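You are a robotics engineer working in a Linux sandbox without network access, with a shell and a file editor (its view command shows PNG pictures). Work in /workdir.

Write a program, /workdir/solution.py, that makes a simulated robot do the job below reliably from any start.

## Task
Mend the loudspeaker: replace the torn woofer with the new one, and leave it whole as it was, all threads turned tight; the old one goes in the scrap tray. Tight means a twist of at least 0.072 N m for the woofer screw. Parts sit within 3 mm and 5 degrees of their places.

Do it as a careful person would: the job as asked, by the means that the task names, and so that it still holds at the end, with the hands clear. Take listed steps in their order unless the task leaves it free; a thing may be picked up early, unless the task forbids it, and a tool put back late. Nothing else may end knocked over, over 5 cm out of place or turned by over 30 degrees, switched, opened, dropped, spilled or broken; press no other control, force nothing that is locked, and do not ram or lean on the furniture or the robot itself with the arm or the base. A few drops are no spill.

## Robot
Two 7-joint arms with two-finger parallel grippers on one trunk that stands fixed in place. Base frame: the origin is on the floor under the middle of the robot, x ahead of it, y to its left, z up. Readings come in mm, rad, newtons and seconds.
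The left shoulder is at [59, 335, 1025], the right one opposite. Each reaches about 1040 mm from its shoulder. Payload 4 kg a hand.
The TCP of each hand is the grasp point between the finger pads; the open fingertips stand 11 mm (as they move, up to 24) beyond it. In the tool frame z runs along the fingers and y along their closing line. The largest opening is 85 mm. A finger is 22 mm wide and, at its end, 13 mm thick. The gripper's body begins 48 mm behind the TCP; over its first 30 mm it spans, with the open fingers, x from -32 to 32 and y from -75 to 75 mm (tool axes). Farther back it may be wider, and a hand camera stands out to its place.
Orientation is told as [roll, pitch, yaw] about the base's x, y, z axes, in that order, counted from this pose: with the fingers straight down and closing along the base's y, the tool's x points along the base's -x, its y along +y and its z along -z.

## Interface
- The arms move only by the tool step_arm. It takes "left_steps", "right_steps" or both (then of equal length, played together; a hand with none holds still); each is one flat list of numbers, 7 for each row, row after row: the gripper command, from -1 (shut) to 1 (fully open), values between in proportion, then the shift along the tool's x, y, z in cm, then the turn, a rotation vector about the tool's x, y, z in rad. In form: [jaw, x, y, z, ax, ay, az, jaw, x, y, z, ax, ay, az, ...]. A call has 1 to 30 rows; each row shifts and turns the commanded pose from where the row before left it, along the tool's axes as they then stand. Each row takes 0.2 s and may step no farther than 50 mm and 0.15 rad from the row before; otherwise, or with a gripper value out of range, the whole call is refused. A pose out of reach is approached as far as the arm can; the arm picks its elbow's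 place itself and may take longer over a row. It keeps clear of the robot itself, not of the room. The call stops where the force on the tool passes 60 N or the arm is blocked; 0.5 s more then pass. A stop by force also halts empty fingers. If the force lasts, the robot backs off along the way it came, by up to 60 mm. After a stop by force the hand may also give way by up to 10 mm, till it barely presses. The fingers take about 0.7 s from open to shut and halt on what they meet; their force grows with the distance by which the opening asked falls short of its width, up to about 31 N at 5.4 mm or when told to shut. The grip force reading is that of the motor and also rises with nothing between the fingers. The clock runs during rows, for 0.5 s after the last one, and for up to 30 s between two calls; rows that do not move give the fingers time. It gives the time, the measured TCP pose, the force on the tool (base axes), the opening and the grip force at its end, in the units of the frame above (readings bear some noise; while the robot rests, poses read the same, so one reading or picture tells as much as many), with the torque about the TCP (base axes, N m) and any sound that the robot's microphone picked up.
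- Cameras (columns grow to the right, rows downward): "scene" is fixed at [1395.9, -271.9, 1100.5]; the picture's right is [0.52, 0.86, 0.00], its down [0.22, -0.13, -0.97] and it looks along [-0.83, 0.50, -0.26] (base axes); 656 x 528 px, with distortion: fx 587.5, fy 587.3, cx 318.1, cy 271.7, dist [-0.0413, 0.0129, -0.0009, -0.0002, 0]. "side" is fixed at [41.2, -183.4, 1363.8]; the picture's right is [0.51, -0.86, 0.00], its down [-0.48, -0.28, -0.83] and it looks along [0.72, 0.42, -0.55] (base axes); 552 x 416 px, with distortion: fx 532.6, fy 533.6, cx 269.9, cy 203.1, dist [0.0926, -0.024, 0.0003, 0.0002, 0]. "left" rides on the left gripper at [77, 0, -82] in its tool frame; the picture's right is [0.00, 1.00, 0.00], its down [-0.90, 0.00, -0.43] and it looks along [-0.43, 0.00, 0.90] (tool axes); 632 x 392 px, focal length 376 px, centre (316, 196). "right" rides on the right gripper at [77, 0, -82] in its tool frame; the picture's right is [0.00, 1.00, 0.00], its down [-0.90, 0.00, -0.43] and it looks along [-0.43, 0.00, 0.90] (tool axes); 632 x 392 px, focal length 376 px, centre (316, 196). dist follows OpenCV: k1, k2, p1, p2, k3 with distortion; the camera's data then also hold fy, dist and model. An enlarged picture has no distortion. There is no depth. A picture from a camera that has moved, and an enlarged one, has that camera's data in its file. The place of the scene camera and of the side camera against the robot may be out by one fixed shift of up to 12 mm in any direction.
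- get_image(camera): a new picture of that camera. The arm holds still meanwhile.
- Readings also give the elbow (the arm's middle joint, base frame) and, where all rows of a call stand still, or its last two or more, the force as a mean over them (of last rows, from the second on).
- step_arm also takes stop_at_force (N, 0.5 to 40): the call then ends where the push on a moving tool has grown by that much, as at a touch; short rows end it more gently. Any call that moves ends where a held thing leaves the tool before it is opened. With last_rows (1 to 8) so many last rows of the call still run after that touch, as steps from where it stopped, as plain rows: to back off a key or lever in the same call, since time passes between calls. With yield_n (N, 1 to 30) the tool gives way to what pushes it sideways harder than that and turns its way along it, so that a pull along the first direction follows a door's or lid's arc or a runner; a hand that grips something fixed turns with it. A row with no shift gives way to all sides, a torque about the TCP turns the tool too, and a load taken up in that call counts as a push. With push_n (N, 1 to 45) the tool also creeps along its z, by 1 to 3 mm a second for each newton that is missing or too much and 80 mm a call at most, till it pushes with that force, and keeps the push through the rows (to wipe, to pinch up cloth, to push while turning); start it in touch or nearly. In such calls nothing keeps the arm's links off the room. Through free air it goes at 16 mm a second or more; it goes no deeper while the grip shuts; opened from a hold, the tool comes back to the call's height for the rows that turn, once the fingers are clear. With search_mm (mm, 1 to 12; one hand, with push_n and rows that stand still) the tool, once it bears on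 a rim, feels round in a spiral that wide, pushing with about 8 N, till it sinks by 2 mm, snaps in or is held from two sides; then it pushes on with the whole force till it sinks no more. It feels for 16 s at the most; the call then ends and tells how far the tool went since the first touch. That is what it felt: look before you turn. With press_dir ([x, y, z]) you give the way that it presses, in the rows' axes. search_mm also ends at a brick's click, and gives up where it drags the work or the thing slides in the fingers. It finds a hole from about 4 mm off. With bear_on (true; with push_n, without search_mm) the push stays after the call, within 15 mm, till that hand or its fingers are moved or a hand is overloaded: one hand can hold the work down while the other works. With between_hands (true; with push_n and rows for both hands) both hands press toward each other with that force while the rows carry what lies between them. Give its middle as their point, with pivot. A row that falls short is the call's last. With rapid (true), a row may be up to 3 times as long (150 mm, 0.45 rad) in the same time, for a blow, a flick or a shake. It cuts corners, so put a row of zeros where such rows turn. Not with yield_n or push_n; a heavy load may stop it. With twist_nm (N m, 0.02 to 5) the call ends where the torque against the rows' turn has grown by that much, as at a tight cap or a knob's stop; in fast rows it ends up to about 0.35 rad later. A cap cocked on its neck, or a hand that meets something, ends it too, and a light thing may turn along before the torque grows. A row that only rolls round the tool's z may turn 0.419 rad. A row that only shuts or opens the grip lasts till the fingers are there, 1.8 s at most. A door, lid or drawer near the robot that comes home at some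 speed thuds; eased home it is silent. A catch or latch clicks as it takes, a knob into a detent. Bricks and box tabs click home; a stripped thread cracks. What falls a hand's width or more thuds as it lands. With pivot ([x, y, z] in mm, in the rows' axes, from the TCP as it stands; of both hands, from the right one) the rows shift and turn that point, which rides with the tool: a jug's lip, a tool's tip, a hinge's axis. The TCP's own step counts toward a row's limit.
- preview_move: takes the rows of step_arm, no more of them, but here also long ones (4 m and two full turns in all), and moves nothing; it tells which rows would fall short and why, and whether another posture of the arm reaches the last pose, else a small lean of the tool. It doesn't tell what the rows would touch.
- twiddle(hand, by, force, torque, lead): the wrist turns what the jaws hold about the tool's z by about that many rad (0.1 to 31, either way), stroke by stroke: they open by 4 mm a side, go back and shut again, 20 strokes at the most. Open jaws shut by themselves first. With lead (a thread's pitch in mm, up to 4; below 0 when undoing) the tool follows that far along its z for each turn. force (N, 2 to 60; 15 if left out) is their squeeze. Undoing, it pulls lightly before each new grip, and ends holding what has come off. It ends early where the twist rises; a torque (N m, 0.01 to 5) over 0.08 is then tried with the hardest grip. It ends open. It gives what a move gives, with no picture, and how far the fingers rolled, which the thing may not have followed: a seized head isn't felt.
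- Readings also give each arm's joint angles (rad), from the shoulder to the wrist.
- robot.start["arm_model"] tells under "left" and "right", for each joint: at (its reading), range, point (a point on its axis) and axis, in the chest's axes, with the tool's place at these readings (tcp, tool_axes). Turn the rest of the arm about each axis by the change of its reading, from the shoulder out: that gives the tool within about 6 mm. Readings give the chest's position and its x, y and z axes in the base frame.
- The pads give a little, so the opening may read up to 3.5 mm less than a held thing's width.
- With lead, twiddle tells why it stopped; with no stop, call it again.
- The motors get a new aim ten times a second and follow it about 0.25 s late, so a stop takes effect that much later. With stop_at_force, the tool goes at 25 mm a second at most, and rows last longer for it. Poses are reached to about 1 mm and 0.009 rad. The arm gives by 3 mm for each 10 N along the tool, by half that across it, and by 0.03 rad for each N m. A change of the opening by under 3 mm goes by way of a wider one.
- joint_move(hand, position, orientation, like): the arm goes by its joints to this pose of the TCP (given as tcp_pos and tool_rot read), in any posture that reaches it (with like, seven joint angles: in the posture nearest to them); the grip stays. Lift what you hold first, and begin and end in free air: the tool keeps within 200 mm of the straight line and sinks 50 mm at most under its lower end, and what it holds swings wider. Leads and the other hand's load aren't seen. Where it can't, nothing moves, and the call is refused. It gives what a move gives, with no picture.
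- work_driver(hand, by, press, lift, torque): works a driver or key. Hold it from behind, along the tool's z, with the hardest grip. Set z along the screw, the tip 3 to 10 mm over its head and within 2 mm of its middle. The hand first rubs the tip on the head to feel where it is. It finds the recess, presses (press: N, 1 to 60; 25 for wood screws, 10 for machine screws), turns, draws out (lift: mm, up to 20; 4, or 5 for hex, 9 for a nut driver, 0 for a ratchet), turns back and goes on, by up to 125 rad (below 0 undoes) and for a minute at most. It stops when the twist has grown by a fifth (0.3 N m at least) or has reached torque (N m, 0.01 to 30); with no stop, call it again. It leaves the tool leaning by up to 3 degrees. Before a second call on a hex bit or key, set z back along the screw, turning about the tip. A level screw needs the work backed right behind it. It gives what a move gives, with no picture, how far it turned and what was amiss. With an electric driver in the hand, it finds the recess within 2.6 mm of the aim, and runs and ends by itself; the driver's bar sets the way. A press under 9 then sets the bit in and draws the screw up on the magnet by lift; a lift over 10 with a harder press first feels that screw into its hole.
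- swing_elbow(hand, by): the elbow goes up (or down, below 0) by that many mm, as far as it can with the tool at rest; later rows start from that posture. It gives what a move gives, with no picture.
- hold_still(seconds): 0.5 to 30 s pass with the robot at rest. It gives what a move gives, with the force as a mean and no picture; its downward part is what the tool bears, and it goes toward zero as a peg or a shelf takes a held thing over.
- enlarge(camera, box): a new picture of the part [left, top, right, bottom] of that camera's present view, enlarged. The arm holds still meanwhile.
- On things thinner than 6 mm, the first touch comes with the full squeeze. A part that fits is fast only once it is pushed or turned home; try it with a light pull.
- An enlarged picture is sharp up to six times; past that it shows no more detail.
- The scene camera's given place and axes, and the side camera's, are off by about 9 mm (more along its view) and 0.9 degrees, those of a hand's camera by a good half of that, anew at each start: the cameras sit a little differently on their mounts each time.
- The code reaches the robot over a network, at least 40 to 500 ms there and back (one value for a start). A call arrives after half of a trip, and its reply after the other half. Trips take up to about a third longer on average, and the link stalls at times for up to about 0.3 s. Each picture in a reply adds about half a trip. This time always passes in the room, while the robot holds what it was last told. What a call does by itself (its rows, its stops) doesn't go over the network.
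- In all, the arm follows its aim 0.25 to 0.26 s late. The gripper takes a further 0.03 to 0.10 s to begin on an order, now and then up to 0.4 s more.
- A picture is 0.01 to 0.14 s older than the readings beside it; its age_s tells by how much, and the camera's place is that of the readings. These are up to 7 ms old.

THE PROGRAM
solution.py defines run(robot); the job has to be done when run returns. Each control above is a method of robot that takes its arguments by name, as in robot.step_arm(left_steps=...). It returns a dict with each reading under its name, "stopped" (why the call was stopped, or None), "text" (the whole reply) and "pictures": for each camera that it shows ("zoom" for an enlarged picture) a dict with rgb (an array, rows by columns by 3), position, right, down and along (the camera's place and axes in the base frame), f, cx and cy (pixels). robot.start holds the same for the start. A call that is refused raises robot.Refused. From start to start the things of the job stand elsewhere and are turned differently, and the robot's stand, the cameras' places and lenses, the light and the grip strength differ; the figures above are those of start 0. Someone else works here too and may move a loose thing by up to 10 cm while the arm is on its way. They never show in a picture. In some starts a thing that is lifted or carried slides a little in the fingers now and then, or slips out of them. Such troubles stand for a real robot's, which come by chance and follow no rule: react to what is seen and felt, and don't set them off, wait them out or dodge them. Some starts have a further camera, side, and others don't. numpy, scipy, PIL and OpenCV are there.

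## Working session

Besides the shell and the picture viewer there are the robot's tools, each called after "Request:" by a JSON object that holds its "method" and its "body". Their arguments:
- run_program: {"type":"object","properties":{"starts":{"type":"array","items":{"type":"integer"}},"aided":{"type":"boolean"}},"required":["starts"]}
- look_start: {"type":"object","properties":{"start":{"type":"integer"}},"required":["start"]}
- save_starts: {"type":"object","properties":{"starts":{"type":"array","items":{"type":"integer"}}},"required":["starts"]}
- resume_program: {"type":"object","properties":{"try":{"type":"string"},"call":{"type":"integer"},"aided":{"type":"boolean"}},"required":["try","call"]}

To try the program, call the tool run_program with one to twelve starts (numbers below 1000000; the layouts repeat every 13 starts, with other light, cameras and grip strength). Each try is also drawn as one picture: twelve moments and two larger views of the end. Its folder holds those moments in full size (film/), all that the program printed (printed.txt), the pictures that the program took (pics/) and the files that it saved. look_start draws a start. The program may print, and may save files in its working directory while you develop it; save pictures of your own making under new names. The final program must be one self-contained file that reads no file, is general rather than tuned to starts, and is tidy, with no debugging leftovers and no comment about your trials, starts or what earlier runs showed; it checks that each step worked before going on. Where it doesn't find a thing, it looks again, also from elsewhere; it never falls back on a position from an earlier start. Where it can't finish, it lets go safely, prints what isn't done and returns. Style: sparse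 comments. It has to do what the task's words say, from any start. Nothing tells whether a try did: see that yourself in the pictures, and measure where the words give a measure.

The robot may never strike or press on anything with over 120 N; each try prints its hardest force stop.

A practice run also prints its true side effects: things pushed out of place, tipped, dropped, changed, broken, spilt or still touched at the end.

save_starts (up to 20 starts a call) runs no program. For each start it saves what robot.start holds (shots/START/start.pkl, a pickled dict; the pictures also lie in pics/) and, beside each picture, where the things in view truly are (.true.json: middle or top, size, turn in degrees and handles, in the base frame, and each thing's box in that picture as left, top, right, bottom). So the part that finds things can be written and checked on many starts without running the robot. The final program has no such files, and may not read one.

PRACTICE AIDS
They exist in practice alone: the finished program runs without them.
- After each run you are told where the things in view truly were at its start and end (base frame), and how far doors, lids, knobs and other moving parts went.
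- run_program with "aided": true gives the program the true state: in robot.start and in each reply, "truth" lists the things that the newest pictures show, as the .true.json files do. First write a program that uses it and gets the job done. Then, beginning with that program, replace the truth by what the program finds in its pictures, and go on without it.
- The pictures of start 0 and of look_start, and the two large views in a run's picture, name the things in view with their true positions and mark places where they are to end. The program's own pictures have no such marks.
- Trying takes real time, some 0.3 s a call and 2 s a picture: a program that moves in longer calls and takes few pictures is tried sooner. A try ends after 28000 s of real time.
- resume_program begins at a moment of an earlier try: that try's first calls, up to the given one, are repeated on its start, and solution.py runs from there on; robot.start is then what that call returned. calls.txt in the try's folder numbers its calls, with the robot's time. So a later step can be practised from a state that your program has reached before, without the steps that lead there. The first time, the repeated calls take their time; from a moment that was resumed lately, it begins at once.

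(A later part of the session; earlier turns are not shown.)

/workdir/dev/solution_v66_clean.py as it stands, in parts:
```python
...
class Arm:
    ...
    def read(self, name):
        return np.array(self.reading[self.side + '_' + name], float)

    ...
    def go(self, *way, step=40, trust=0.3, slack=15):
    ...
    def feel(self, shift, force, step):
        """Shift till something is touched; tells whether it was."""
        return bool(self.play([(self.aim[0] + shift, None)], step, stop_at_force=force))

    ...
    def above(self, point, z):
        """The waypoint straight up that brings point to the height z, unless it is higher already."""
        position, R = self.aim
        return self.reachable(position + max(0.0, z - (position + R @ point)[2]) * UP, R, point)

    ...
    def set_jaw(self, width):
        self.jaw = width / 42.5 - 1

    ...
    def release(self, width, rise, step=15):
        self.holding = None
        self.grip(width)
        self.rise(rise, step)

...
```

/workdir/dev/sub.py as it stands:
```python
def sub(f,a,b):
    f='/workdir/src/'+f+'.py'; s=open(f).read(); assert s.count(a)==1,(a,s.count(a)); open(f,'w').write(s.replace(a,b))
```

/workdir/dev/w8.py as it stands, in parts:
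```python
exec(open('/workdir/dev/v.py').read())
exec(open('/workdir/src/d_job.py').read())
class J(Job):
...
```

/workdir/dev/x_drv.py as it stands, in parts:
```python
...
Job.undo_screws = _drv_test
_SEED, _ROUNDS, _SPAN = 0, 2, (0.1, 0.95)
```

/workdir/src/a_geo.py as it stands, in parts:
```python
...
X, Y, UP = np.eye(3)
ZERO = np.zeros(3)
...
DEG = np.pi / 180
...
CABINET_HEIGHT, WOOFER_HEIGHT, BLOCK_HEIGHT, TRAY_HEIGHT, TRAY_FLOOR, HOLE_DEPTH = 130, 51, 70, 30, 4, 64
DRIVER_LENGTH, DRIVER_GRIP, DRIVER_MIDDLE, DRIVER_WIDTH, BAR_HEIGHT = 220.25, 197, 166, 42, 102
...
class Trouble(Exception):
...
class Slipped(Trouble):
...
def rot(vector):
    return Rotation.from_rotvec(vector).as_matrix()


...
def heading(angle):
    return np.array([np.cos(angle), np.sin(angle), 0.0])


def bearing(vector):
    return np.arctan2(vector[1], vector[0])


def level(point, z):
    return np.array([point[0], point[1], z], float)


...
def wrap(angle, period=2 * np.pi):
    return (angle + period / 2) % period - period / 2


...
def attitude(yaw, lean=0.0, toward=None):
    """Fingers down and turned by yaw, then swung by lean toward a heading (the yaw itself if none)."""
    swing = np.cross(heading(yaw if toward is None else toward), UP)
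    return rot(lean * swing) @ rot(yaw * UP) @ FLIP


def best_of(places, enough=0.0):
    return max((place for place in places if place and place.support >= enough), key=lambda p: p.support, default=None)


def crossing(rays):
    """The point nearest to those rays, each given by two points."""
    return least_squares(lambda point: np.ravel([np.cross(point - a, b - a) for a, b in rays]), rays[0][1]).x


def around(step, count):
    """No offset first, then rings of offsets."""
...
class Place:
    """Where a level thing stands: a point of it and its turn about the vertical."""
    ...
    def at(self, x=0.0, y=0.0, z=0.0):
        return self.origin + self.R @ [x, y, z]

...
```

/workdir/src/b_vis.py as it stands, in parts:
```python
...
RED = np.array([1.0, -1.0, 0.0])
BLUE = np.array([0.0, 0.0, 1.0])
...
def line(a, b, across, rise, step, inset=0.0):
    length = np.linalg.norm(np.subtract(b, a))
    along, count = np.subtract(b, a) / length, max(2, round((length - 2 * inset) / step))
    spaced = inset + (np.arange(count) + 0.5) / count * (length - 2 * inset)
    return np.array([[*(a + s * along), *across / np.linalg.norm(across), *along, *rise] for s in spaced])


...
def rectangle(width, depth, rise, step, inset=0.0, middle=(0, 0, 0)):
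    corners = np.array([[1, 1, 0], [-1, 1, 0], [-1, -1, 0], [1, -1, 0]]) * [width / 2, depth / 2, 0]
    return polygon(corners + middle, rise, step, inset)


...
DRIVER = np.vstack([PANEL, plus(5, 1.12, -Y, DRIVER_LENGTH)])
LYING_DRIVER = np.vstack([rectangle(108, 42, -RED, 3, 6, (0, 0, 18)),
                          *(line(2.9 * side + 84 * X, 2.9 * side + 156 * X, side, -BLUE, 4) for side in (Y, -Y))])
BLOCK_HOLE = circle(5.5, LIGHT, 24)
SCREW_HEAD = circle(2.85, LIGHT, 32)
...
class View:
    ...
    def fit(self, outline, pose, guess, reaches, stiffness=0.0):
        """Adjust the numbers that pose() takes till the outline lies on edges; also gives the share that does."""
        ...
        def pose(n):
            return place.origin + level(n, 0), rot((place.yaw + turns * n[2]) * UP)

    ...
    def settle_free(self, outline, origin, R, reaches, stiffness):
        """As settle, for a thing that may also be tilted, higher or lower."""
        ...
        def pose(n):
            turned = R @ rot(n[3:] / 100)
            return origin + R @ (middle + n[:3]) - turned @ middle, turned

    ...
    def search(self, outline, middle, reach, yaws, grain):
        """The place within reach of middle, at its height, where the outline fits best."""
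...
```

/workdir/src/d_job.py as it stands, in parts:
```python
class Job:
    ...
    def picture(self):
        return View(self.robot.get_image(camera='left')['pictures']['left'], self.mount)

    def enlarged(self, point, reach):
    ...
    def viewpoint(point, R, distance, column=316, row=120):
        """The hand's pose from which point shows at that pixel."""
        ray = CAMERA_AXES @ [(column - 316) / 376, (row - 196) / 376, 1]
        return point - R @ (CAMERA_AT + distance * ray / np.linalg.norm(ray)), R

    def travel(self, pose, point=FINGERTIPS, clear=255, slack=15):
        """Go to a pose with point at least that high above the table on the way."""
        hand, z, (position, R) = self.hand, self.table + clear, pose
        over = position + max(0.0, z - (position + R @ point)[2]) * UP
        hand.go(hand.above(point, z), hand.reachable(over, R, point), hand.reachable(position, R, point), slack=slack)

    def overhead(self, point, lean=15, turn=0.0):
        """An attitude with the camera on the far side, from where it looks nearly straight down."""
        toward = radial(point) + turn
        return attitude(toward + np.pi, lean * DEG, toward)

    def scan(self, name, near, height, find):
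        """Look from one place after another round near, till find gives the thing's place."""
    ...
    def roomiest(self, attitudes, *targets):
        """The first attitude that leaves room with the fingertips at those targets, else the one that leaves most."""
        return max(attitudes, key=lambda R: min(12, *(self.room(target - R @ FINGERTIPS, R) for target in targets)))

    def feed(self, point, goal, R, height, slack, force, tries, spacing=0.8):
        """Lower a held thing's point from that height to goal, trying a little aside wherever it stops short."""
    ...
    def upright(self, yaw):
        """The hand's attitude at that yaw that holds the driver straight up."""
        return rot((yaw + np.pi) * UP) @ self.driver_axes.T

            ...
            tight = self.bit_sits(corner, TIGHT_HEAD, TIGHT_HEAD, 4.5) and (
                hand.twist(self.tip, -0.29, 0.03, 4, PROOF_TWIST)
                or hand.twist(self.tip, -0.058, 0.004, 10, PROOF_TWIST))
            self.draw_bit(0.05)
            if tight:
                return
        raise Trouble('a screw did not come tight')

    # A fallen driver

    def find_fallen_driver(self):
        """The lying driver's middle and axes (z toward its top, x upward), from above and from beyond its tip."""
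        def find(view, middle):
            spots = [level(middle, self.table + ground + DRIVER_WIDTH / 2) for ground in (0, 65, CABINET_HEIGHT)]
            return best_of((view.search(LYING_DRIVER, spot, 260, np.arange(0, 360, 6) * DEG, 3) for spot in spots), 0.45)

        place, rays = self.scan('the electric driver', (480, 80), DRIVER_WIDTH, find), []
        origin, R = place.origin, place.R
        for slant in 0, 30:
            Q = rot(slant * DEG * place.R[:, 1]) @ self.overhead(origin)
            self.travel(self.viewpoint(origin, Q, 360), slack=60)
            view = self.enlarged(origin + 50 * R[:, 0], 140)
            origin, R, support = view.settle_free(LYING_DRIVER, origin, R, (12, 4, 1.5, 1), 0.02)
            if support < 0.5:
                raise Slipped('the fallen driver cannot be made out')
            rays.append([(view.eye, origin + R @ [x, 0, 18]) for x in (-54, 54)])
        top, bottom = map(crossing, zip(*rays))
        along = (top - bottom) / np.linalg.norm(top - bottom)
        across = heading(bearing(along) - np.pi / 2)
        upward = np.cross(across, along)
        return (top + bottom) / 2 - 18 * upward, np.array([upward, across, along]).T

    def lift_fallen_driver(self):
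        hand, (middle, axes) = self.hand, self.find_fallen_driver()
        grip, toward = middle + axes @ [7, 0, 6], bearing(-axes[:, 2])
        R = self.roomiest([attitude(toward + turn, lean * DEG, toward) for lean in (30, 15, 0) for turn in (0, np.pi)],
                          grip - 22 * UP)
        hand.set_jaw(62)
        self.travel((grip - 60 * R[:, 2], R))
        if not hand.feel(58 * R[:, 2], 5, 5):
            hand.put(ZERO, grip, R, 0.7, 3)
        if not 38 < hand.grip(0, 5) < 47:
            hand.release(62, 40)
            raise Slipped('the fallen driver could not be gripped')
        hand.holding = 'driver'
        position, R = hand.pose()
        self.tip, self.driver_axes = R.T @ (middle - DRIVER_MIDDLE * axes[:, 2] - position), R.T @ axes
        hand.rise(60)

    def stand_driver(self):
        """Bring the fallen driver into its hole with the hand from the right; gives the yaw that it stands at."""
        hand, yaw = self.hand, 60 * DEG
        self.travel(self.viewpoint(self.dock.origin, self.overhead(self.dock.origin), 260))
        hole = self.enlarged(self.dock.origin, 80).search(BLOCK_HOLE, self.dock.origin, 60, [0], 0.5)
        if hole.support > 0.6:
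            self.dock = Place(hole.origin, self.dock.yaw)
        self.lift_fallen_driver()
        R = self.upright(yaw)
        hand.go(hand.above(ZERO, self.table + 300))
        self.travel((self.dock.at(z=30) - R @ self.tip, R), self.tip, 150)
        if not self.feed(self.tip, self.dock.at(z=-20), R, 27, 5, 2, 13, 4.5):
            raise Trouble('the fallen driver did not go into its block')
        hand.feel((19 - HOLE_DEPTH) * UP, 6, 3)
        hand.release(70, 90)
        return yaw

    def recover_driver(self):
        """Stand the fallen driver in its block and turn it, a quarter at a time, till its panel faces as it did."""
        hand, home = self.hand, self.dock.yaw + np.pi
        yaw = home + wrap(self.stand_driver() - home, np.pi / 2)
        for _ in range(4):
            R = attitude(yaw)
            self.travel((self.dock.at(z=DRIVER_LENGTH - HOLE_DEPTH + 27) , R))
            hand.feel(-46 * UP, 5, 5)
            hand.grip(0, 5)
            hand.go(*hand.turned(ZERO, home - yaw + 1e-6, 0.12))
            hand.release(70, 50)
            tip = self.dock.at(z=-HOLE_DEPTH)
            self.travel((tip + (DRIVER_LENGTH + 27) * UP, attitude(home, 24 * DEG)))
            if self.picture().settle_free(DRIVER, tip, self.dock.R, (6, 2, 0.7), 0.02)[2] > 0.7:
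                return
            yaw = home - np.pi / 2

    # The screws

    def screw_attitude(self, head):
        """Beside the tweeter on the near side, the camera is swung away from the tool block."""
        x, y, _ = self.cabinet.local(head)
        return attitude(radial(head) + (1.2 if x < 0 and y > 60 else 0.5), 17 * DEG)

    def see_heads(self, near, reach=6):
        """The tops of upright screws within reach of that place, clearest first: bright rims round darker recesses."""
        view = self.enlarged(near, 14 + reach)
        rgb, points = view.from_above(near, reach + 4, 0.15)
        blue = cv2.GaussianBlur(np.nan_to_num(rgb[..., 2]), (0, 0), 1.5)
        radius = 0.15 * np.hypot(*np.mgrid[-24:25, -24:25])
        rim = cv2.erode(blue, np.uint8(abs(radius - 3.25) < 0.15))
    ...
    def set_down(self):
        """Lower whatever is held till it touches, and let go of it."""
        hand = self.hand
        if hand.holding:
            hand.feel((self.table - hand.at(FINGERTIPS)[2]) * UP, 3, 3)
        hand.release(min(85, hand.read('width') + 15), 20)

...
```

```bash
cd /workdir; for s in 300 301 302 303 304 305 306 307 308 309 310 311; do echo "== $s"; grep -E "^#(PLAN|SLIPPED|FALLEN err|RESULT| feed)|search LYING_DRIVER.*sup 0.[4-9]|free LYING" runs/068_start$s/log.txt | cut -c1-170; done
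```

```text
== 300
#PLAN drop after 141
#SLIPPED the driver slipped out of the hand tip [480.79  14.49 918.64]
# search LYING_DRIVER [370.62  97.02 761.42] 10.9 sup 0.76
#    free LYING_DRIVER [372.04  97.41 756.12] sup 0.97
#    free LYING_DRIVER [372.02  93.28 757.61] sup 0.70
#FALLEN err tip [-4.34 -0.38 -0.26]
# feed False [ 6.14 -8.32 26.65]
#RESULT failed the fallen driver did not go into its block ((133, [369.0, 226.0, 815.0], [-0.01, -0.02, 1.0]), (133, [367.0, 222.0, 967.0], 2, -30.0))
== 301
#PLAN drop after 37
#SLIPPED the driver slipped out of the hand tip [544.28 -69.13 920.16]
# search LYING_DRIVER [618.13 -15.18 890.85] 183.5 sup 0.74
#    free LYING_DRIVER [613.93 -14.33 891.47] sup 0.97
#    free LYING_DRIVER [616.8  -13.73 890.16] sup 0.88
#FALLEN err tip [-2.79 -0.85 -0.65]
# feed True [ 4.6   0.16 -2.21]
#RESULT ok
#PLAN drop after 92
#SLIPPED the driver slipped out of the hand tip [514.07 -17.5  924.38]
# search LYING_DRIVER [436.55 101.53 760.85] 311.8 sup 0.77
#    free LYING_DRIVER [436.3  100.85 758.52] sup 0.75
#    free LYING_DRIVER [434.41 104.99 758.6 ] sup 0.71
#FALLEN err tip [-3.64 -0.42 -0.53]
# feed False [ 6.36 -6.99 26.72]
#RESULT failed the fallen driver did not go into its block ((187, [356.0, 158.0, 816.0], [0.0, 0.01, 1.0]), (187, [357.0, 160.0, 969.0], 1, -30.0))
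== 302
#PLAN drop after 53
#SLIPPED the driver slipped out of the hand tip [661.78  64.44 919.83]
# search LYING_DRIVER [754.7    4.53 825.88] 11.3 sup 0.40
#RESULT failed the electric driver is nowhere to be seen ((54, [625.0, 348.0, 960.0], [0.0, 0.0, -1.0]), (54, [625.0, 348.0, 807.0], 180, 78.0))
== 303
#PLAN drop after 47
#SLIPPED the driver slipped out of the hand tip [596.04 -11.08 912.06]
# search LYING_DRIVER [752.61 -15.46 825.95] 81.4 sup 0.44
#RESULT failed the electric driver is nowhere to be seen ((42, [918.0, 188.0, 761.0], [-1.0, -0.07, 0.0]), (42, [765.0, 177.0, 761.0], 90, 170.0))
== 304
#PLAN drop after 123
#SLIPPED the driver slipped out of the hand tip [442.21 -78.94 916.35]
# search LYING_DRIVER [315.84  25.62 761.18] 315.0 sup 0.52
#    free LYING_DRIVER [314.14  23.19 756.84] sup 0.77
#    free LYING_DRIVER [313.77  27.17 754.89] sup 0.72
#FALLEN err tip [-6.53  0.36  0.48]
# feed False [ 6.36 -7.35 26.37]
#RESULT failed the fallen driver did not go into its block ((124, [305.0, 126.0, 817.0], [0.02, 0.03, 1.0]), (124, [307.0, 130.0, 970.0], 2, -30.0))
== 305
#PLAN drop after 251
#SLIPPED the driver slipped out of the hand tip [428.37  43.66 907.02]
# search LYING_DRIVER [250.3   22.26 760.96] 352.9 sup 0.69
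# search LYING_DRIVER [249.12  25.14 825.96] 353.5 sup 0.42
#    free LYING_DRIVER [254.87  18.81 756.58] sup 0.81
#    free LYING_DRIVER [251.85  22.03 754.95] sup 0.90
#FALLEN err tip [-3.26 -0.28 -0.58]
# feed True [0.09 4.46 0.17]
#RESULT ok
#PLAN drop after 47
#SLIPPED the driver slipped out of the hand tip [520.77 -28.34 912.99]
# search LYING_DRIVER [458.05 130.57 760.96] 344.6 sup 0.44
# search LYING_DRIVER [459.91 137.06 760.96] 355.2 sup 0.42
# search LYING_DRIVER [459.52 132.27 760.96] 348.0 sup 0.47
# search LYING_DRIVER [442.54 118.22 825.96] 349.5 sup 0.42
#    free LYING_DRIVER [457.29 127.73 781.74] sup 0.50
#    free LYING_DRIVER [451.8  129.29 778.14] sup 0.53
#FALLEN err tip [-8.47 -2.48 -1.5 ]
# feed False [ 5.44 -6.15 26.18]
#RESULT failed the fallen driver did not go into its block ((211, [377.0, 192.0, 817.0], [0.05, 0.1, 0.99]), (211, [384.0, 207.0, 969.0], 6, 150.0))
== 306
#PLAN drop after 116
#SLIPPED the driver slipped out of the hand tip [453.25  14.3  917.24]
# search LYING_DRIVER [476.06 157.88 760.57] 263.7 sup 0.46
# search LYING_DRIVER [462.28 154.86 825.57] 262.9 sup 0.59
#    free LYING_DRIVER [464.15 161.43 818.22] sup 0.62
#    free LYING_DRIVER [466.58 160.93 813.88] sup 0.86
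#FALLEN err tip [24.55 -4.64 -3.77]
# feed False [ 5.7  -5.98 26.11]
#RESULT failed the fallen driver did not go into its block ((122, [376.0, 256.0, 816.0], [-0.08, -0.15, 0.99]), (122, [364.0, 234.0, 967.0], 10, -121.0))
== 307
#PLAN drop after 19
#SLIPPED the driver slipped out of the hand tip [548.11 -25.59 912.5 ]
# search LYING_DRIVER [808.33 -18.63 826.48] 351.3 sup 0.40
# search LYING_DRIVER [798.75  24.11 826.48] 12.7 sup 0.47
#    free LYING_DRIVER [807.81  14.44 847.8 ] sup 0.15
#RESULT failed the fallen driver cannot be made out ((60, [1054.0, 77.0, 774.0], [-0.97, -0.23, -0.01]), (60, [905.0, 41.0, 772.0], 91, -77.0))
== 308
#PLAN drop after 67
#SLIPPED the driver slipped out of the hand tip [590.65 133.31 912.33]
#RESULT failed the electric driver is nowhere to be seen ((39, [678.0, 222.0, 906.0], [0.0, 0.01, 1.0]), (40, [793.0, 356.0, 761.0], 90, 171.0))
== 309
#PLAN drop after 230
#SLIPPED the driver slipped out of the hand tip [438.89  12.52 911.26]
# search LYING_DRIVER [400.27 102.74 825.81] 279.8 sup 0.44
# search LYING_DRIVER [419.29  99.66 760.81] 272.9 sup 0.41
# search LYING_DRIVER [398.1  101.09 825.81] 275.4 sup 0.51
#    free LYING_DRIVER [392.73 103.56 847.01] sup 0.49
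#RESULT failed the fallen driver cannot be made out ((51, [434.0, -43.0, 741.0], [-0.18, 0.87, 0.45]), (51, [407.0, 90.0, 811.0], 63, 6.0))
== 310
#PLAN drop after 44
#SLIPPED the driver slipped out of the hand tip [618.1  -22.99 916.03]
# search LYING_DRIVER [549.94 336.26 761.06] 143.1 sup 0.75
# search LYING_DRIVER [510.6  255.62 891.06] 144.4 sup 0.45
#    free LYING_DRIVER [550.14 338.25 756.22] sup 0.87
#    free LYING_DRIVER [552.88 335.57 754.45] sup 0.82
#FALLEN err tip [-3.45  0.24 -0.17]
# feed False [ 6.2  -7.05 27.07]
#RESULT failed the fallen driver did not go into its block ((128, [354.0, 100.0, 817.0], [0.01, 0.01, 1.0]), (128, [356.0, 102.0, 970.0], 1, -120.0))
== 311
#PLAN drop after 156
#SLIPPED the driver slipped out of the hand tip [535.42  84.5  919.74]
# search LYING_DRIVER [428.02 192.6  760.98] 323.1 sup 0.78
#    free LYING_DRIVER [426.93 191.49 755.24] sup 0.78
#    free LYING_DRIVER [424.66 195.51 753.69] sup 0.62
#FALLEN err tip [-6.39 -0.08 -0.59]
# feed False [ 7.25 -6.59 26.79]
#RESULT failed the fallen driver did not go into its block ((126, [357.0, 253.0, 817.0], [0.01, 0.02, 1.0]), (126, [358.0, 257.0, 970.0], 1, 150.0))
```

```bash
cd /workdir; n=$(grep -n "FALLEN err" runs/068_start310/log.txt | head -1 | cut -d: -f1); sed -n "$((n-1)),$((n+26))p" runs/068_start310/log.txt | sed -E 's/  +/ /g' | cut -c1-250
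```

```text
#FALLEN [549.84 337.69 759.93] axis [ 80.17 -59.76 1.44] tip [416.76 436.88 757.55] true ((51, [417.0, 437.0, 761.0], [0.8, -0.6, 0.0]), (51, [540.0, 345.0, 761.0], 90, 145.0))
#FALLEN err tip [-3.45 0.24 -0.17]
 52 104 recover_driver/stand_driver/lift_fallen_driver l 22 [578.3 315.9 822.2] F [ 0.1 0.1 -0.5] Tz 0.0 w 62.0 j 0.98 0.76 
 53 108 recover_driver/stand_driver/lift_fallen_driver l 13 {'stop_at_force': 5} [555.9 334.4 770.1] F [ 0.8 -1. 0.5] Tz 0.01 w 62.0 j 1.13 0.78 
 54 109 recover_driver/stand_driver/lift_fallen_driver l 2 [555.6 335.2 765.2] F [0. 0.6 0.3] Tz 0.0 w 62.5 j 1.14 0.78 
 55 110 recover_driver/stand_driver/lift_fallen_driver l 2 [554.4 335.1 766.4] F [ 1.2 -0.2 -0.3] Tz 0.03 w 62.5 j 1.13 0.78 
 56 111 recover_driver/stand_driver/lift_fallen_driver l 2 [554.4 335.1 766.3] F [-0.6 -0.4 0. ] Tz 0.04 w 62.5 j 1.13 0.78 
# put miss [-0.17 0.94 -0.72]
 57 113 recover_driver/stand_driver/lift_fallen_driver l 5 [554.5 334.8 766.5] F [-1.1 0.5 3.1] Tz 0.15 w 42.0 j 1.14 0.79 
 58 114 recover_driver/stand_driver/lift_fallen_driver l 5 [553.3 334.1 826.1] F [ 0.6 0. -3.5] Tz 0.01 w 42.0 j 1.13 0.80 
 59 116 recover_driver/stand_driver l 7 [ 554.6 334.7 1038.7] F [ 0.7 0. -3.6] Tz 0.0 w 42.0 j 0.76 0.85 
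 60 123 recover_driver/stand_driver l 24 [ 345.8 104.7 1012.7] F [ 0.1 -0.1 -3.5] Tz -0.01 w 42.0 j 1.68 -2.17 
 61 124 recover_driver/stand_driver/feed l 3 [346.5 105.1 989.1] F [-0.8 -0.6 -4. ] Tz -0.01 w 42.0 j 1.71 -2.23 
# put miss [ 0.13 -0.26 0.47]
 62 127 recover_driver/stand_driver/feed l 25 {'stop_at_force': 2} [347.2 105.5 976.7] F [ 1. 0.9 -3.9] Tz -0.03 w 42.0 j 1.72 -2.26 !! ['TOUCH']
 63 129 recover_driver/stand_driver/feed l 4 [346.7 105. 988.7] F [-0.4 -0.1 -3.2] Tz 0.01 w 42.0 j 1.71 -2.24 
 64 130 recover_driver/stand_driver/feed l 2 [342.3 103.6 989.1] F [-0.6 0.2 -2.1] Tz 0.01 w 42.0 j 1.70 -2.24 
 65 131 recover_driver/stand_driver/feed l 2 [342.3 103.9 988.6] F [-0.4 0.5 -2.7] Tz 0.02 w 42.0 j 1.70 -2.24 
 66 132 recover_driver/stand_driver/feed l 2 [342.7 104.6 988.4] F [-0.5 -0.4 -3.8] Tz 0.0 w 42.0 j 1.71 -2.25 
 67 133 recover_driver/stand_driver/feed l 2 [342.7 104.6 988.4] F [-1. 0.2 -3.2] Tz -0.04 w 42.0 j 1.71 -2.25 
# put miss [ 0.66 -0.66 -0.23]
 68 135 recover_driver/stand_driver/feed l 25 {'stop_at_force': 2} [342.4 104.4 981.5] F [ 0.6 -0.5 -1.4] Tz 0.03 w 42.0 j 1.72 -2.26 !! ['TOUCH']
 69 136 recover_driver/stand_driver/feed l 3 [342.8 103.9 988.6] F [-0.3 0.6 -3.5] Tz -0.01 w 42.0 j 1.71 -2.25 
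 70 137 recover_driver/stand_driver/feed l 2 [346.6 99.6 989.2] F [-0.6 -0.3 -3.9] Tz 0.02 w 42.0 j 1.69 -2.23 
 71 138 recover_driver/stand_driver/feed l 2 [347. 99.9 989. ] F [-0.2 0.2 -3. ] Tz 0.01 w 42.0 j 1.68 -2.23 
 72 139 recover_driver/stand_driver/feed l 2 [347. 100. 988.2] F [-0.4 0.3 -3.5] Tz 0.01 w 42.0 j 1.68 -2.23 
 73 140 recover_driver/stand_driver/feed l 2 [347.1 99.9 988.2] F [ 0.7 0.4 -2. ] Tz -0.01 w 42.0 j 1.68 -2.23 
# put miss [-0.21 0.39 -0.41]
```

```bash
cd /workdir; n=$(grep -n "feed True" runs/068_start301/log.txt | head -1 | cut -d: -f1); sed -n "$((n-1)),$((n+36))p" runs/068_start301/log.txt | sed -E 's/  +/ /g; s/recover_driver/rd/' | cut -c1-170; grep -h "reach\|blocked\|force on" runs/068_start*/log.txt | sed -E 's/  +/ /g; s/recover_driver/rd/' | cut -c1-260 | head
```

```text
 82 150 rd/stand_driver/feed l 25 {'stop_at_force': 2} [347.2 155.1 961.1] F [ 0.6 -0.3 -3.9] Tz -0.01 w 42.6 j 1.80 -2.60 
# feed True [ 4.6 0.16 -2.21]
 83 154 rd/stand_driver l 16 {'stop_at_force': 6} [346.8 155.3 919.5] F [-0.8 -0.5 -0.1] Tz 0.01 w 42.6 j 1.77 -2.64 !! ['TOUCH']
 84 156 rd/stand_driver l 4 [346.8 155.2 919.5] F [-0.2 1. 0.9] Tz 0.0 w 70.0 j 1.77 -2.64 
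 85 158 rd/stand_driver l 7 [ 346.8 155.6 1010.2] F [-0.5 1. -0.6] Tz -0.01 w 70.0 j 1.81 -2.53 
 86 161 rd l 15 [351.9 164.8 992.2] F [0. 0.2 1.1] Tz -0.02 w 70.0 j 1.92 -1.47 
 87 164 rd l 11 {'stop_at_force': 5} [351.9 164.9 947.5] F [ 0.1 0.3 -0.1] Tz 0.0 w 70.0 j 2.01 -1.42 
 88 166 rd l 5 [352. 164.8 947.7] F [-0.8 0.3 2.6] Tz 0.0 w 41.9 j 2.01 -1.42 
 89 167 rd l 5 [352.3 164.5 947.7] F [-0.1 -1.1 2.9] Tz -0.02 w 41.9 j 2.01 -0.99 
 90 169 rd l 4 [352.3 164.5 946.5] F [ 0. -0.1 0.2] Tz 0.01 w 70.3 j 2.01 -0.99 
 91 171 rd l 5 [352. 165. 997.5] F [-0.4 0.3 0.5] Tz -0.04 w 70.3 j 1.91 -1.04 
 92 173 rd l 7 [352. 165.4 993.1] F [-1. -0.6 0.4] Tz 0.02 w 70.3 j 1.76 -0.56 
 93 get_image rd
# free DRIVER [351.79 163.92 746.03] sup 1.00
 94 174 take_driver l 4 [352. 164.6 992.6] F [0.7 0.3 0.2] Tz 0.01 w 70.3 j 1.76 -0.56 
 95 get_image take_driver
# free DRIVER [351.81 164.05 745.9 ] sup 1.00
 96 176 take_driver l 4 [355.2 166.7 988.9] F [ 0.1 -0.3 -0.3] Tz 0.02 w 70.3 j 1.70 -0.41 
 97 179 take_driver l 10 {'stop_at_force': 5} [355.1 166.3 944.4] F [-0.7 -0.4 0.1] Tz 0.01 w 70.3 j 1.78 -0.34 
 98 180 take_driver l 2 [355. 166.5 942.2] F [-1.1 -0.6 -0.8] Tz 0.02 w 70.3 j 1.78 -0.34 
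# put miss [-0.4 -0.06 -0.65]
 99 182 take_driver l 5 [355.2 166.4 942.5] F [-0.2 0.5 -0.2] Tz 0.03 w 41.8 j 1.77 -0.34 
 100 183 take_driver l 5 [356. 166.4 981. ] F [-0.5 -0.3 -3.2] Tz 0.02 w 41.8 j 1.71 -0.39 
#RESULT ok
 101 185 draw_driver l 6 [ 355.5 166.3 1036.8] F [ 0.6 0.5 -2.9] Tz -0.01 w 41.8 j 1.60 -0.46 
 102 186 draw_driver l 5 [ 416.4 93.4 1035.6] F [ 0.3 0.1 -3.2] Tz 0.02 w 41.8 j 1.30 -0.56 
 103 193 l 30 [ 572.3 61.2 1101.6] F [ 0.2 -0.6 -2.9] Tz 0.01 w 41.8 j 1.17 2.15 
 104 195 l 5 [ 588.3 57.9 1101.8] F [-0.5 0.1 -3.1] Tz 0.04 w 41.8 j 1.20 2.43 
#PLAN drop after 92
#DROP driver row 18
#MOVED new woofer [435.0, 5.0, 773.0] [ -9. -10. 0.] 147.0 tilt 0 since 104
#MOVED cross screwdriver [419.0, 215.0, 841.0] [-3. 4. 0.] 35.0 tilt 1 since 104
#MOVED tool block [386.0, 191.0, 775.0] [-2. 3. 0.] 35.0 tilt 0 since 104
 105 201 dock_driver l 25 [ 486. 61.4 1102.3] F [ 0.1 -0.3 0.9] Tz 0.01 w 0.4 j 1.05 0.55 !! ['heard: thud, thud']
#SLIPPED the driver slipped out of the hand tip [514.07 -17.5 924.38]
 106 204 rd/stand_driver l 11 [303.9 192.9 970.7] F [-0.7 0.6 -0.3] Tz 0.0 w 0.4 j 2.31 -0.03 
 107 enlarge rd/stand_driver
# search BLOCK_HOLE [350.47 166.48 809.85] 0.0 sup 1.00
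 136 253 let_go/dock_driver l 18 [ 487. 320.3 1078.7] F [ 0.3 0.1 -3.2] Tz -0.02 w 42.2 j 0.93 1.90 !! ['left hand out of reach, approached as far as the arm can: row 3 (row 3: joint 6 at its end (1 is at the shoulder); short by 6.0 mm and 0.105 rad)']
 137 254 let_go/dock_driver l 14 [ 488.2 321.1 1079. ] F [-0.4 -0.3 -2.5] Tz 0.0 w 42.2 j 0.94 1.92 !! ['left hand out of reach, approached as far as the arm can: row 1 (row 1: joint 6 at its end (1 is at the shoulder); short by 7.0 mm and 0.087 rad)']
 189 335 let_go/dock_driver l 30 [ 462.3 143.7 1076.2] F [-0.2 -0.1 -2.6] Tz -0.01 w 41.9 j 0.88 0.56 !! ['left hand out of reach, approached as far as the arm can: row 23 (row 23: joint 6 at its end (1 is at the shoulder); short by 4.0 mm and 0.052 rad)']
 190 336 let_go/dock_driver l 21 [ 463.1 144. 1076.6] F [ 0.2 0.1 -3.3] Tz 0.0 w 41.9 j 0.88 0.55 !! ['left hand out of reach, approached as far as the arm can: row 1 (row 1: joint 6 at its end (1 is at the shoulder); short by 6.0 mm and 0.07 rad)']
 126 252 let_go/dock_driver l 30 [ 344.6 56. 1079. ] F [-0.1 -0.1 -2.9] Tz 0.01 w 42.1 j 1.06 1.34 !! ['left hand out of reach, approached as far as the arm can: row 14 (row 14: joint 6 at its end (1 is at the shoulder); short by 4.0 mm and 0.07 rad)']
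 127 254 let_go/dock_driver l 20 [ 346.7 53.3 1078. ] F [-0.3 0.2 -2.2] Tz 0.02 w 42.1 j 1.05 1.27 !! ['left hand out of reach, approached as far as the arm can: row 1 (row 1: joint 6 at its end (1 is at the shoulder); short by 4.0 mm and 0.052 rad)']
 214 485 let_go/dock_driver l 30 [ 454.4 233.6 1054.8] F [ 0.3 -1.4 -2.6] Tz 0.02 w 41.7 j 1.03 1.71 !! ['left hand out of reach, approached as far as the arm can: row 4 (row 4: joint 6 at its end (1 is at the shoulder); short by 4.0 mm and 0.122 rad)']
 215 486 let_go/dock_driver l 27 [ 455.3 234. 1054.4] F [-0.8 -0.4 -4. ] Tz -0.03 w 41.7 j 1.03 1.71 !! ['left hand out of reach, approached as far as the arm can: row 1 (row 1: joint 6 at its end (1 is at the shoulder); short by 4.0 mm and 0.105 rad)']
 124 231 let_go/dock_driver l 30 [ 434.7 157.2 1078.1] F [ 0.2 0. -2.6] Tz 0.01 w 43.0 j 0.99 0.96 !! ['left hand out of reach, approached as far as the arm can: row 19 (row 19: joint 6 at its end (1 is at the shoulder); short by 6.0 mm and 0.07 rad)']
 125 232 let_go/dock_driver l 15 [ 434.4 157.3 1078. ] F [-0.3 0.2 -3.9] Tz -0.03 w 43.0 j 0.99 0.93 !! ['left hand out of reach, approached as far as the arm can: row 1 (row 1: joint 6 at its end (1 is at the shoulder); short by 7.0 mm and 0.07 rad)']
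```

```bash
cd /workdir; python - <<'E'
exec(open('/workdir/dev/sub.py').read())
s=open('src/d_job.py').read()
a=s.index('    # A fallen driver'); b=s.index('    # The screws\n')
new='''    # A fallen driver

    def search_fallen_driver(self, view, middle, reach=260):
        spots = [level(middle, self.table + ground + DRIVER_WIDTH / 2) for ground in (0, 65, CABINET_HEIGHT)]
        return best_of((view.search(LYING_DRIVER, spot, reach, np.arange(0, 360, 6) * DEG, 3) for spot in spots), 0.4)

    def sight_fallen_driver(self, origin, R, slant):
        """Look from above or aslant from one side; gives the camera's place and the lying driver's best fit."""
        roll = rot(slant * DEG * heading(bearing(R[:, 0])))
        self.travel(self.viewpoint(origin, roll @ self.overhead(origin), 360), slack=60)
        view, outline = self.enlarged(origin + 50 * R[:, 0], 140), LYING_DRIVER_ASLANT if slant else LYING_DRIVER
        place = not slant and self.search_fallen_driver(view, origin, 60) or Place(origin, bearing(R[:, 0]))
        fits = [view.settle_free(outline, place.at(z=z), roll @ place.R @ rot(tilt * DEG * Y), (12, 4, 1.5, 1), 0.02)
                for z in (0, -20, 20) for tilt in (0, 12, -12, 26, -26)]
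        return view.eye, *max(fits, key=lambda fit: fit[2])

    def find_fallen_driver(self):
        """The driver's middle and axes, x upward; two views each give a plane that it lies in."""
        try:
            place = self.scan('the electric driver', (460, 90), DRIVER_WIDTH, self.search_fallen_driver)
        except Trouble:
            place = self.scan('the electric driver', (740, 200), DRIVER_WIDTH, self.search_fallen_driver)
        eye, origin, R, seen = self.sight_fallen_driver(place.origin, place.R, 0)
        for slant in (35, -35) if seen > 0.45 else ():
            other_eye, other_origin, Q, support = self.sight_fallen_driver(origin, R, slant)
            if support > 0.55:
                normal, rays = np.cross(other_origin - other_eye, Q[:, 0]), origin - eye + [ZERO, 100 * R[:, 0]]
                middle, shaft = (eye + ray * ((other_eye - eye) @ normal) / (ray @ normal) for ray in rays)
                along, across = (middle - shaft) / np.linalg.norm(middle - shaft), heading(bearing(R[:, 1]))
                across = heading(bearing(along) - np.pi / 2)
                return middle, np.array([np.cross(across, along), across, along]).T
        raise Slipped('the fallen driver cannot be made out')

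    def stand_driver(self, yaw):
        """Grip the fallen driver's sides and bring it into its hole, with the hand pointing toward that yaw."""
        hand, (middle, axes) = self.hand, self.find_fallen_driver()
        grip, toward = middle + axes @ [7, 0, 6], bearing(-axes[:, 2])
        R = self.roomiest([attitude(toward + turn, np.arcsin(-axes[2, 2]) + lean * DEG, toward)
                           for lean in (30, 15, 0) for turn in (0, np.pi)], grip - 22 * UP)
        hand.set_jaw(62)
        self.travel((grip - 60 * R[:, 2], R))
        if hand.feel(60 * R[:, 2], 5, 4) and np.linalg.norm(hand.at(ZERO) - grip) > 12 or not 38 < hand.grip(0) < 47:
            hand.release(62, 40)
            raise Slipped('the fallen driver could not be gripped')
        hand.holding = 'fallen driver'
        position, R = hand.pose()
        self.tip, self.driver_axes = R.T @ (middle - DRIVER_MIDDLE * axes[:, 2] - position), R.T @ axes
        hand.go(hand.above(ZERO, self.table + 330), step=20)
        self.travel((self.dock.at(z=30) - self.upright(yaw) @ self.tip, self.upright(yaw)), self.tip, 200)
        if not self.feed(self.tip, self.dock.at(z=-20), self.upright(yaw), 27, 5, 6, 9, 5):
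            self.travel((position + 20 * UP, R), ZERO, 380)
            self.set_down()
            raise Slipped('the fallen driver did not go into its block')
        hand.feel((19 - HOLE_DEPTH) * UP, 6, 3)
        hand.release(70, 90)

    def turn_driver_home(self, yaw):
        """Turn the driver that stands at that yaw, a quarter at a time, till its panel faces as it did."""
        hand, home, tip = self.hand, self.dock.yaw + np.pi, self.dock.at(z=-HOLE_DEPTH)
        for turn in wrap(home - yaw, np.pi / 2), np.pi / 2, np.pi / 2, np.pi / 2:
            self.travel((tip + (DRIVER_LENGTH + 27) * UP, attitude(home - turn)))
            if not hand.feel(-46 * UP, 5, 5) and hand.grip(0) > 38:
                hand.go((hand.aim[0], attitude(home)))
            hand.release(70, 50)
            self.travel((tip + (DRIVER_LENGTH + 27) * UP, attitude(home, 24 * DEG)))
            if self.picture().settle_free(DRIVER, tip, self.dock.R, (6, 2, 0.7), 0.02)[2] > 0.7:
                return
        raise Trouble('the driver does not stand in its block as it did')

    def recover_driver(self):
        for _ in range(4):
            self.travel(self.viewpoint(self.dock.origin, self.overhead(self.dock.origin), 260))
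            hole = self.enlarged(self.dock.origin, 80).search(BLOCK_HOLE, self.dock.origin, 60, [0], 0.5)
            if hole.support > 0.6:
                self.dock = Place(hole.origin, self.dock.yaw)
            with suppress(Slipped):
                self.stand_driver(60 * DEG)
                return self.turn_driver_home(60 * DEG)
        raise Trouble('the fallen driver could not be put back')

'''
new=new.replace('''                along, across = (middle - shaft) / np.linalg.norm(middle - shaft), heading(bearing(R[:, 1]))
''','''                along = (middle - shaft) / np.linalg.norm(middle - shaft)
''')
open('src/d_job.py','w').write(s[:a]+new+s[b:])
sub('a_geo','''def crossing(rays):
    """The point nearest to those rays, each given by two points."""
    return least_squares(lambda point: np.ravel([np.cross(point - a, b - a) for a, b in rays]), rays[0][1]).x


''','')
sub('b_vis','''LYING_DRIVER = np.vstack([rectangle(108, 42, -RED, 3, 6, (0, 0, 18)),
                          *(line(2.9 * side + 84 * X, 2.9 * side + 156 * X, side, -BLUE, 4) for side in (Y, -Y))])
''','''LYING_SHAFT = np.vstack([line(2.9 * side + 84 * X, 2.9 * side + 156 * X, side, -BLUE, 4) for side in (Y, -Y)])
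LYING_DRIVER = np.vstack([LYING_SHAFT, rectangle(108, DRIVER_WIDTH, -RED, 3, 6, (0, 0, 18))])
LYING_DRIVER_ASLANT = np.vstack([LYING_SHAFT, rectangle(108, 54, -RED, 3, 10)])
''')
E
sed -i 's/_SEED, _ROUNDS, _SPAN = 0, 2, (0.1, 0.95)/_SEED, _ROUNDS, _SPAN = 1, 3, (0.4, 1.0)/' dev/x_drv.py
dev/build.sh debug dev/x_drv.py; awk 'length>120' src/*.py
```

```text
1523 solution.py
```

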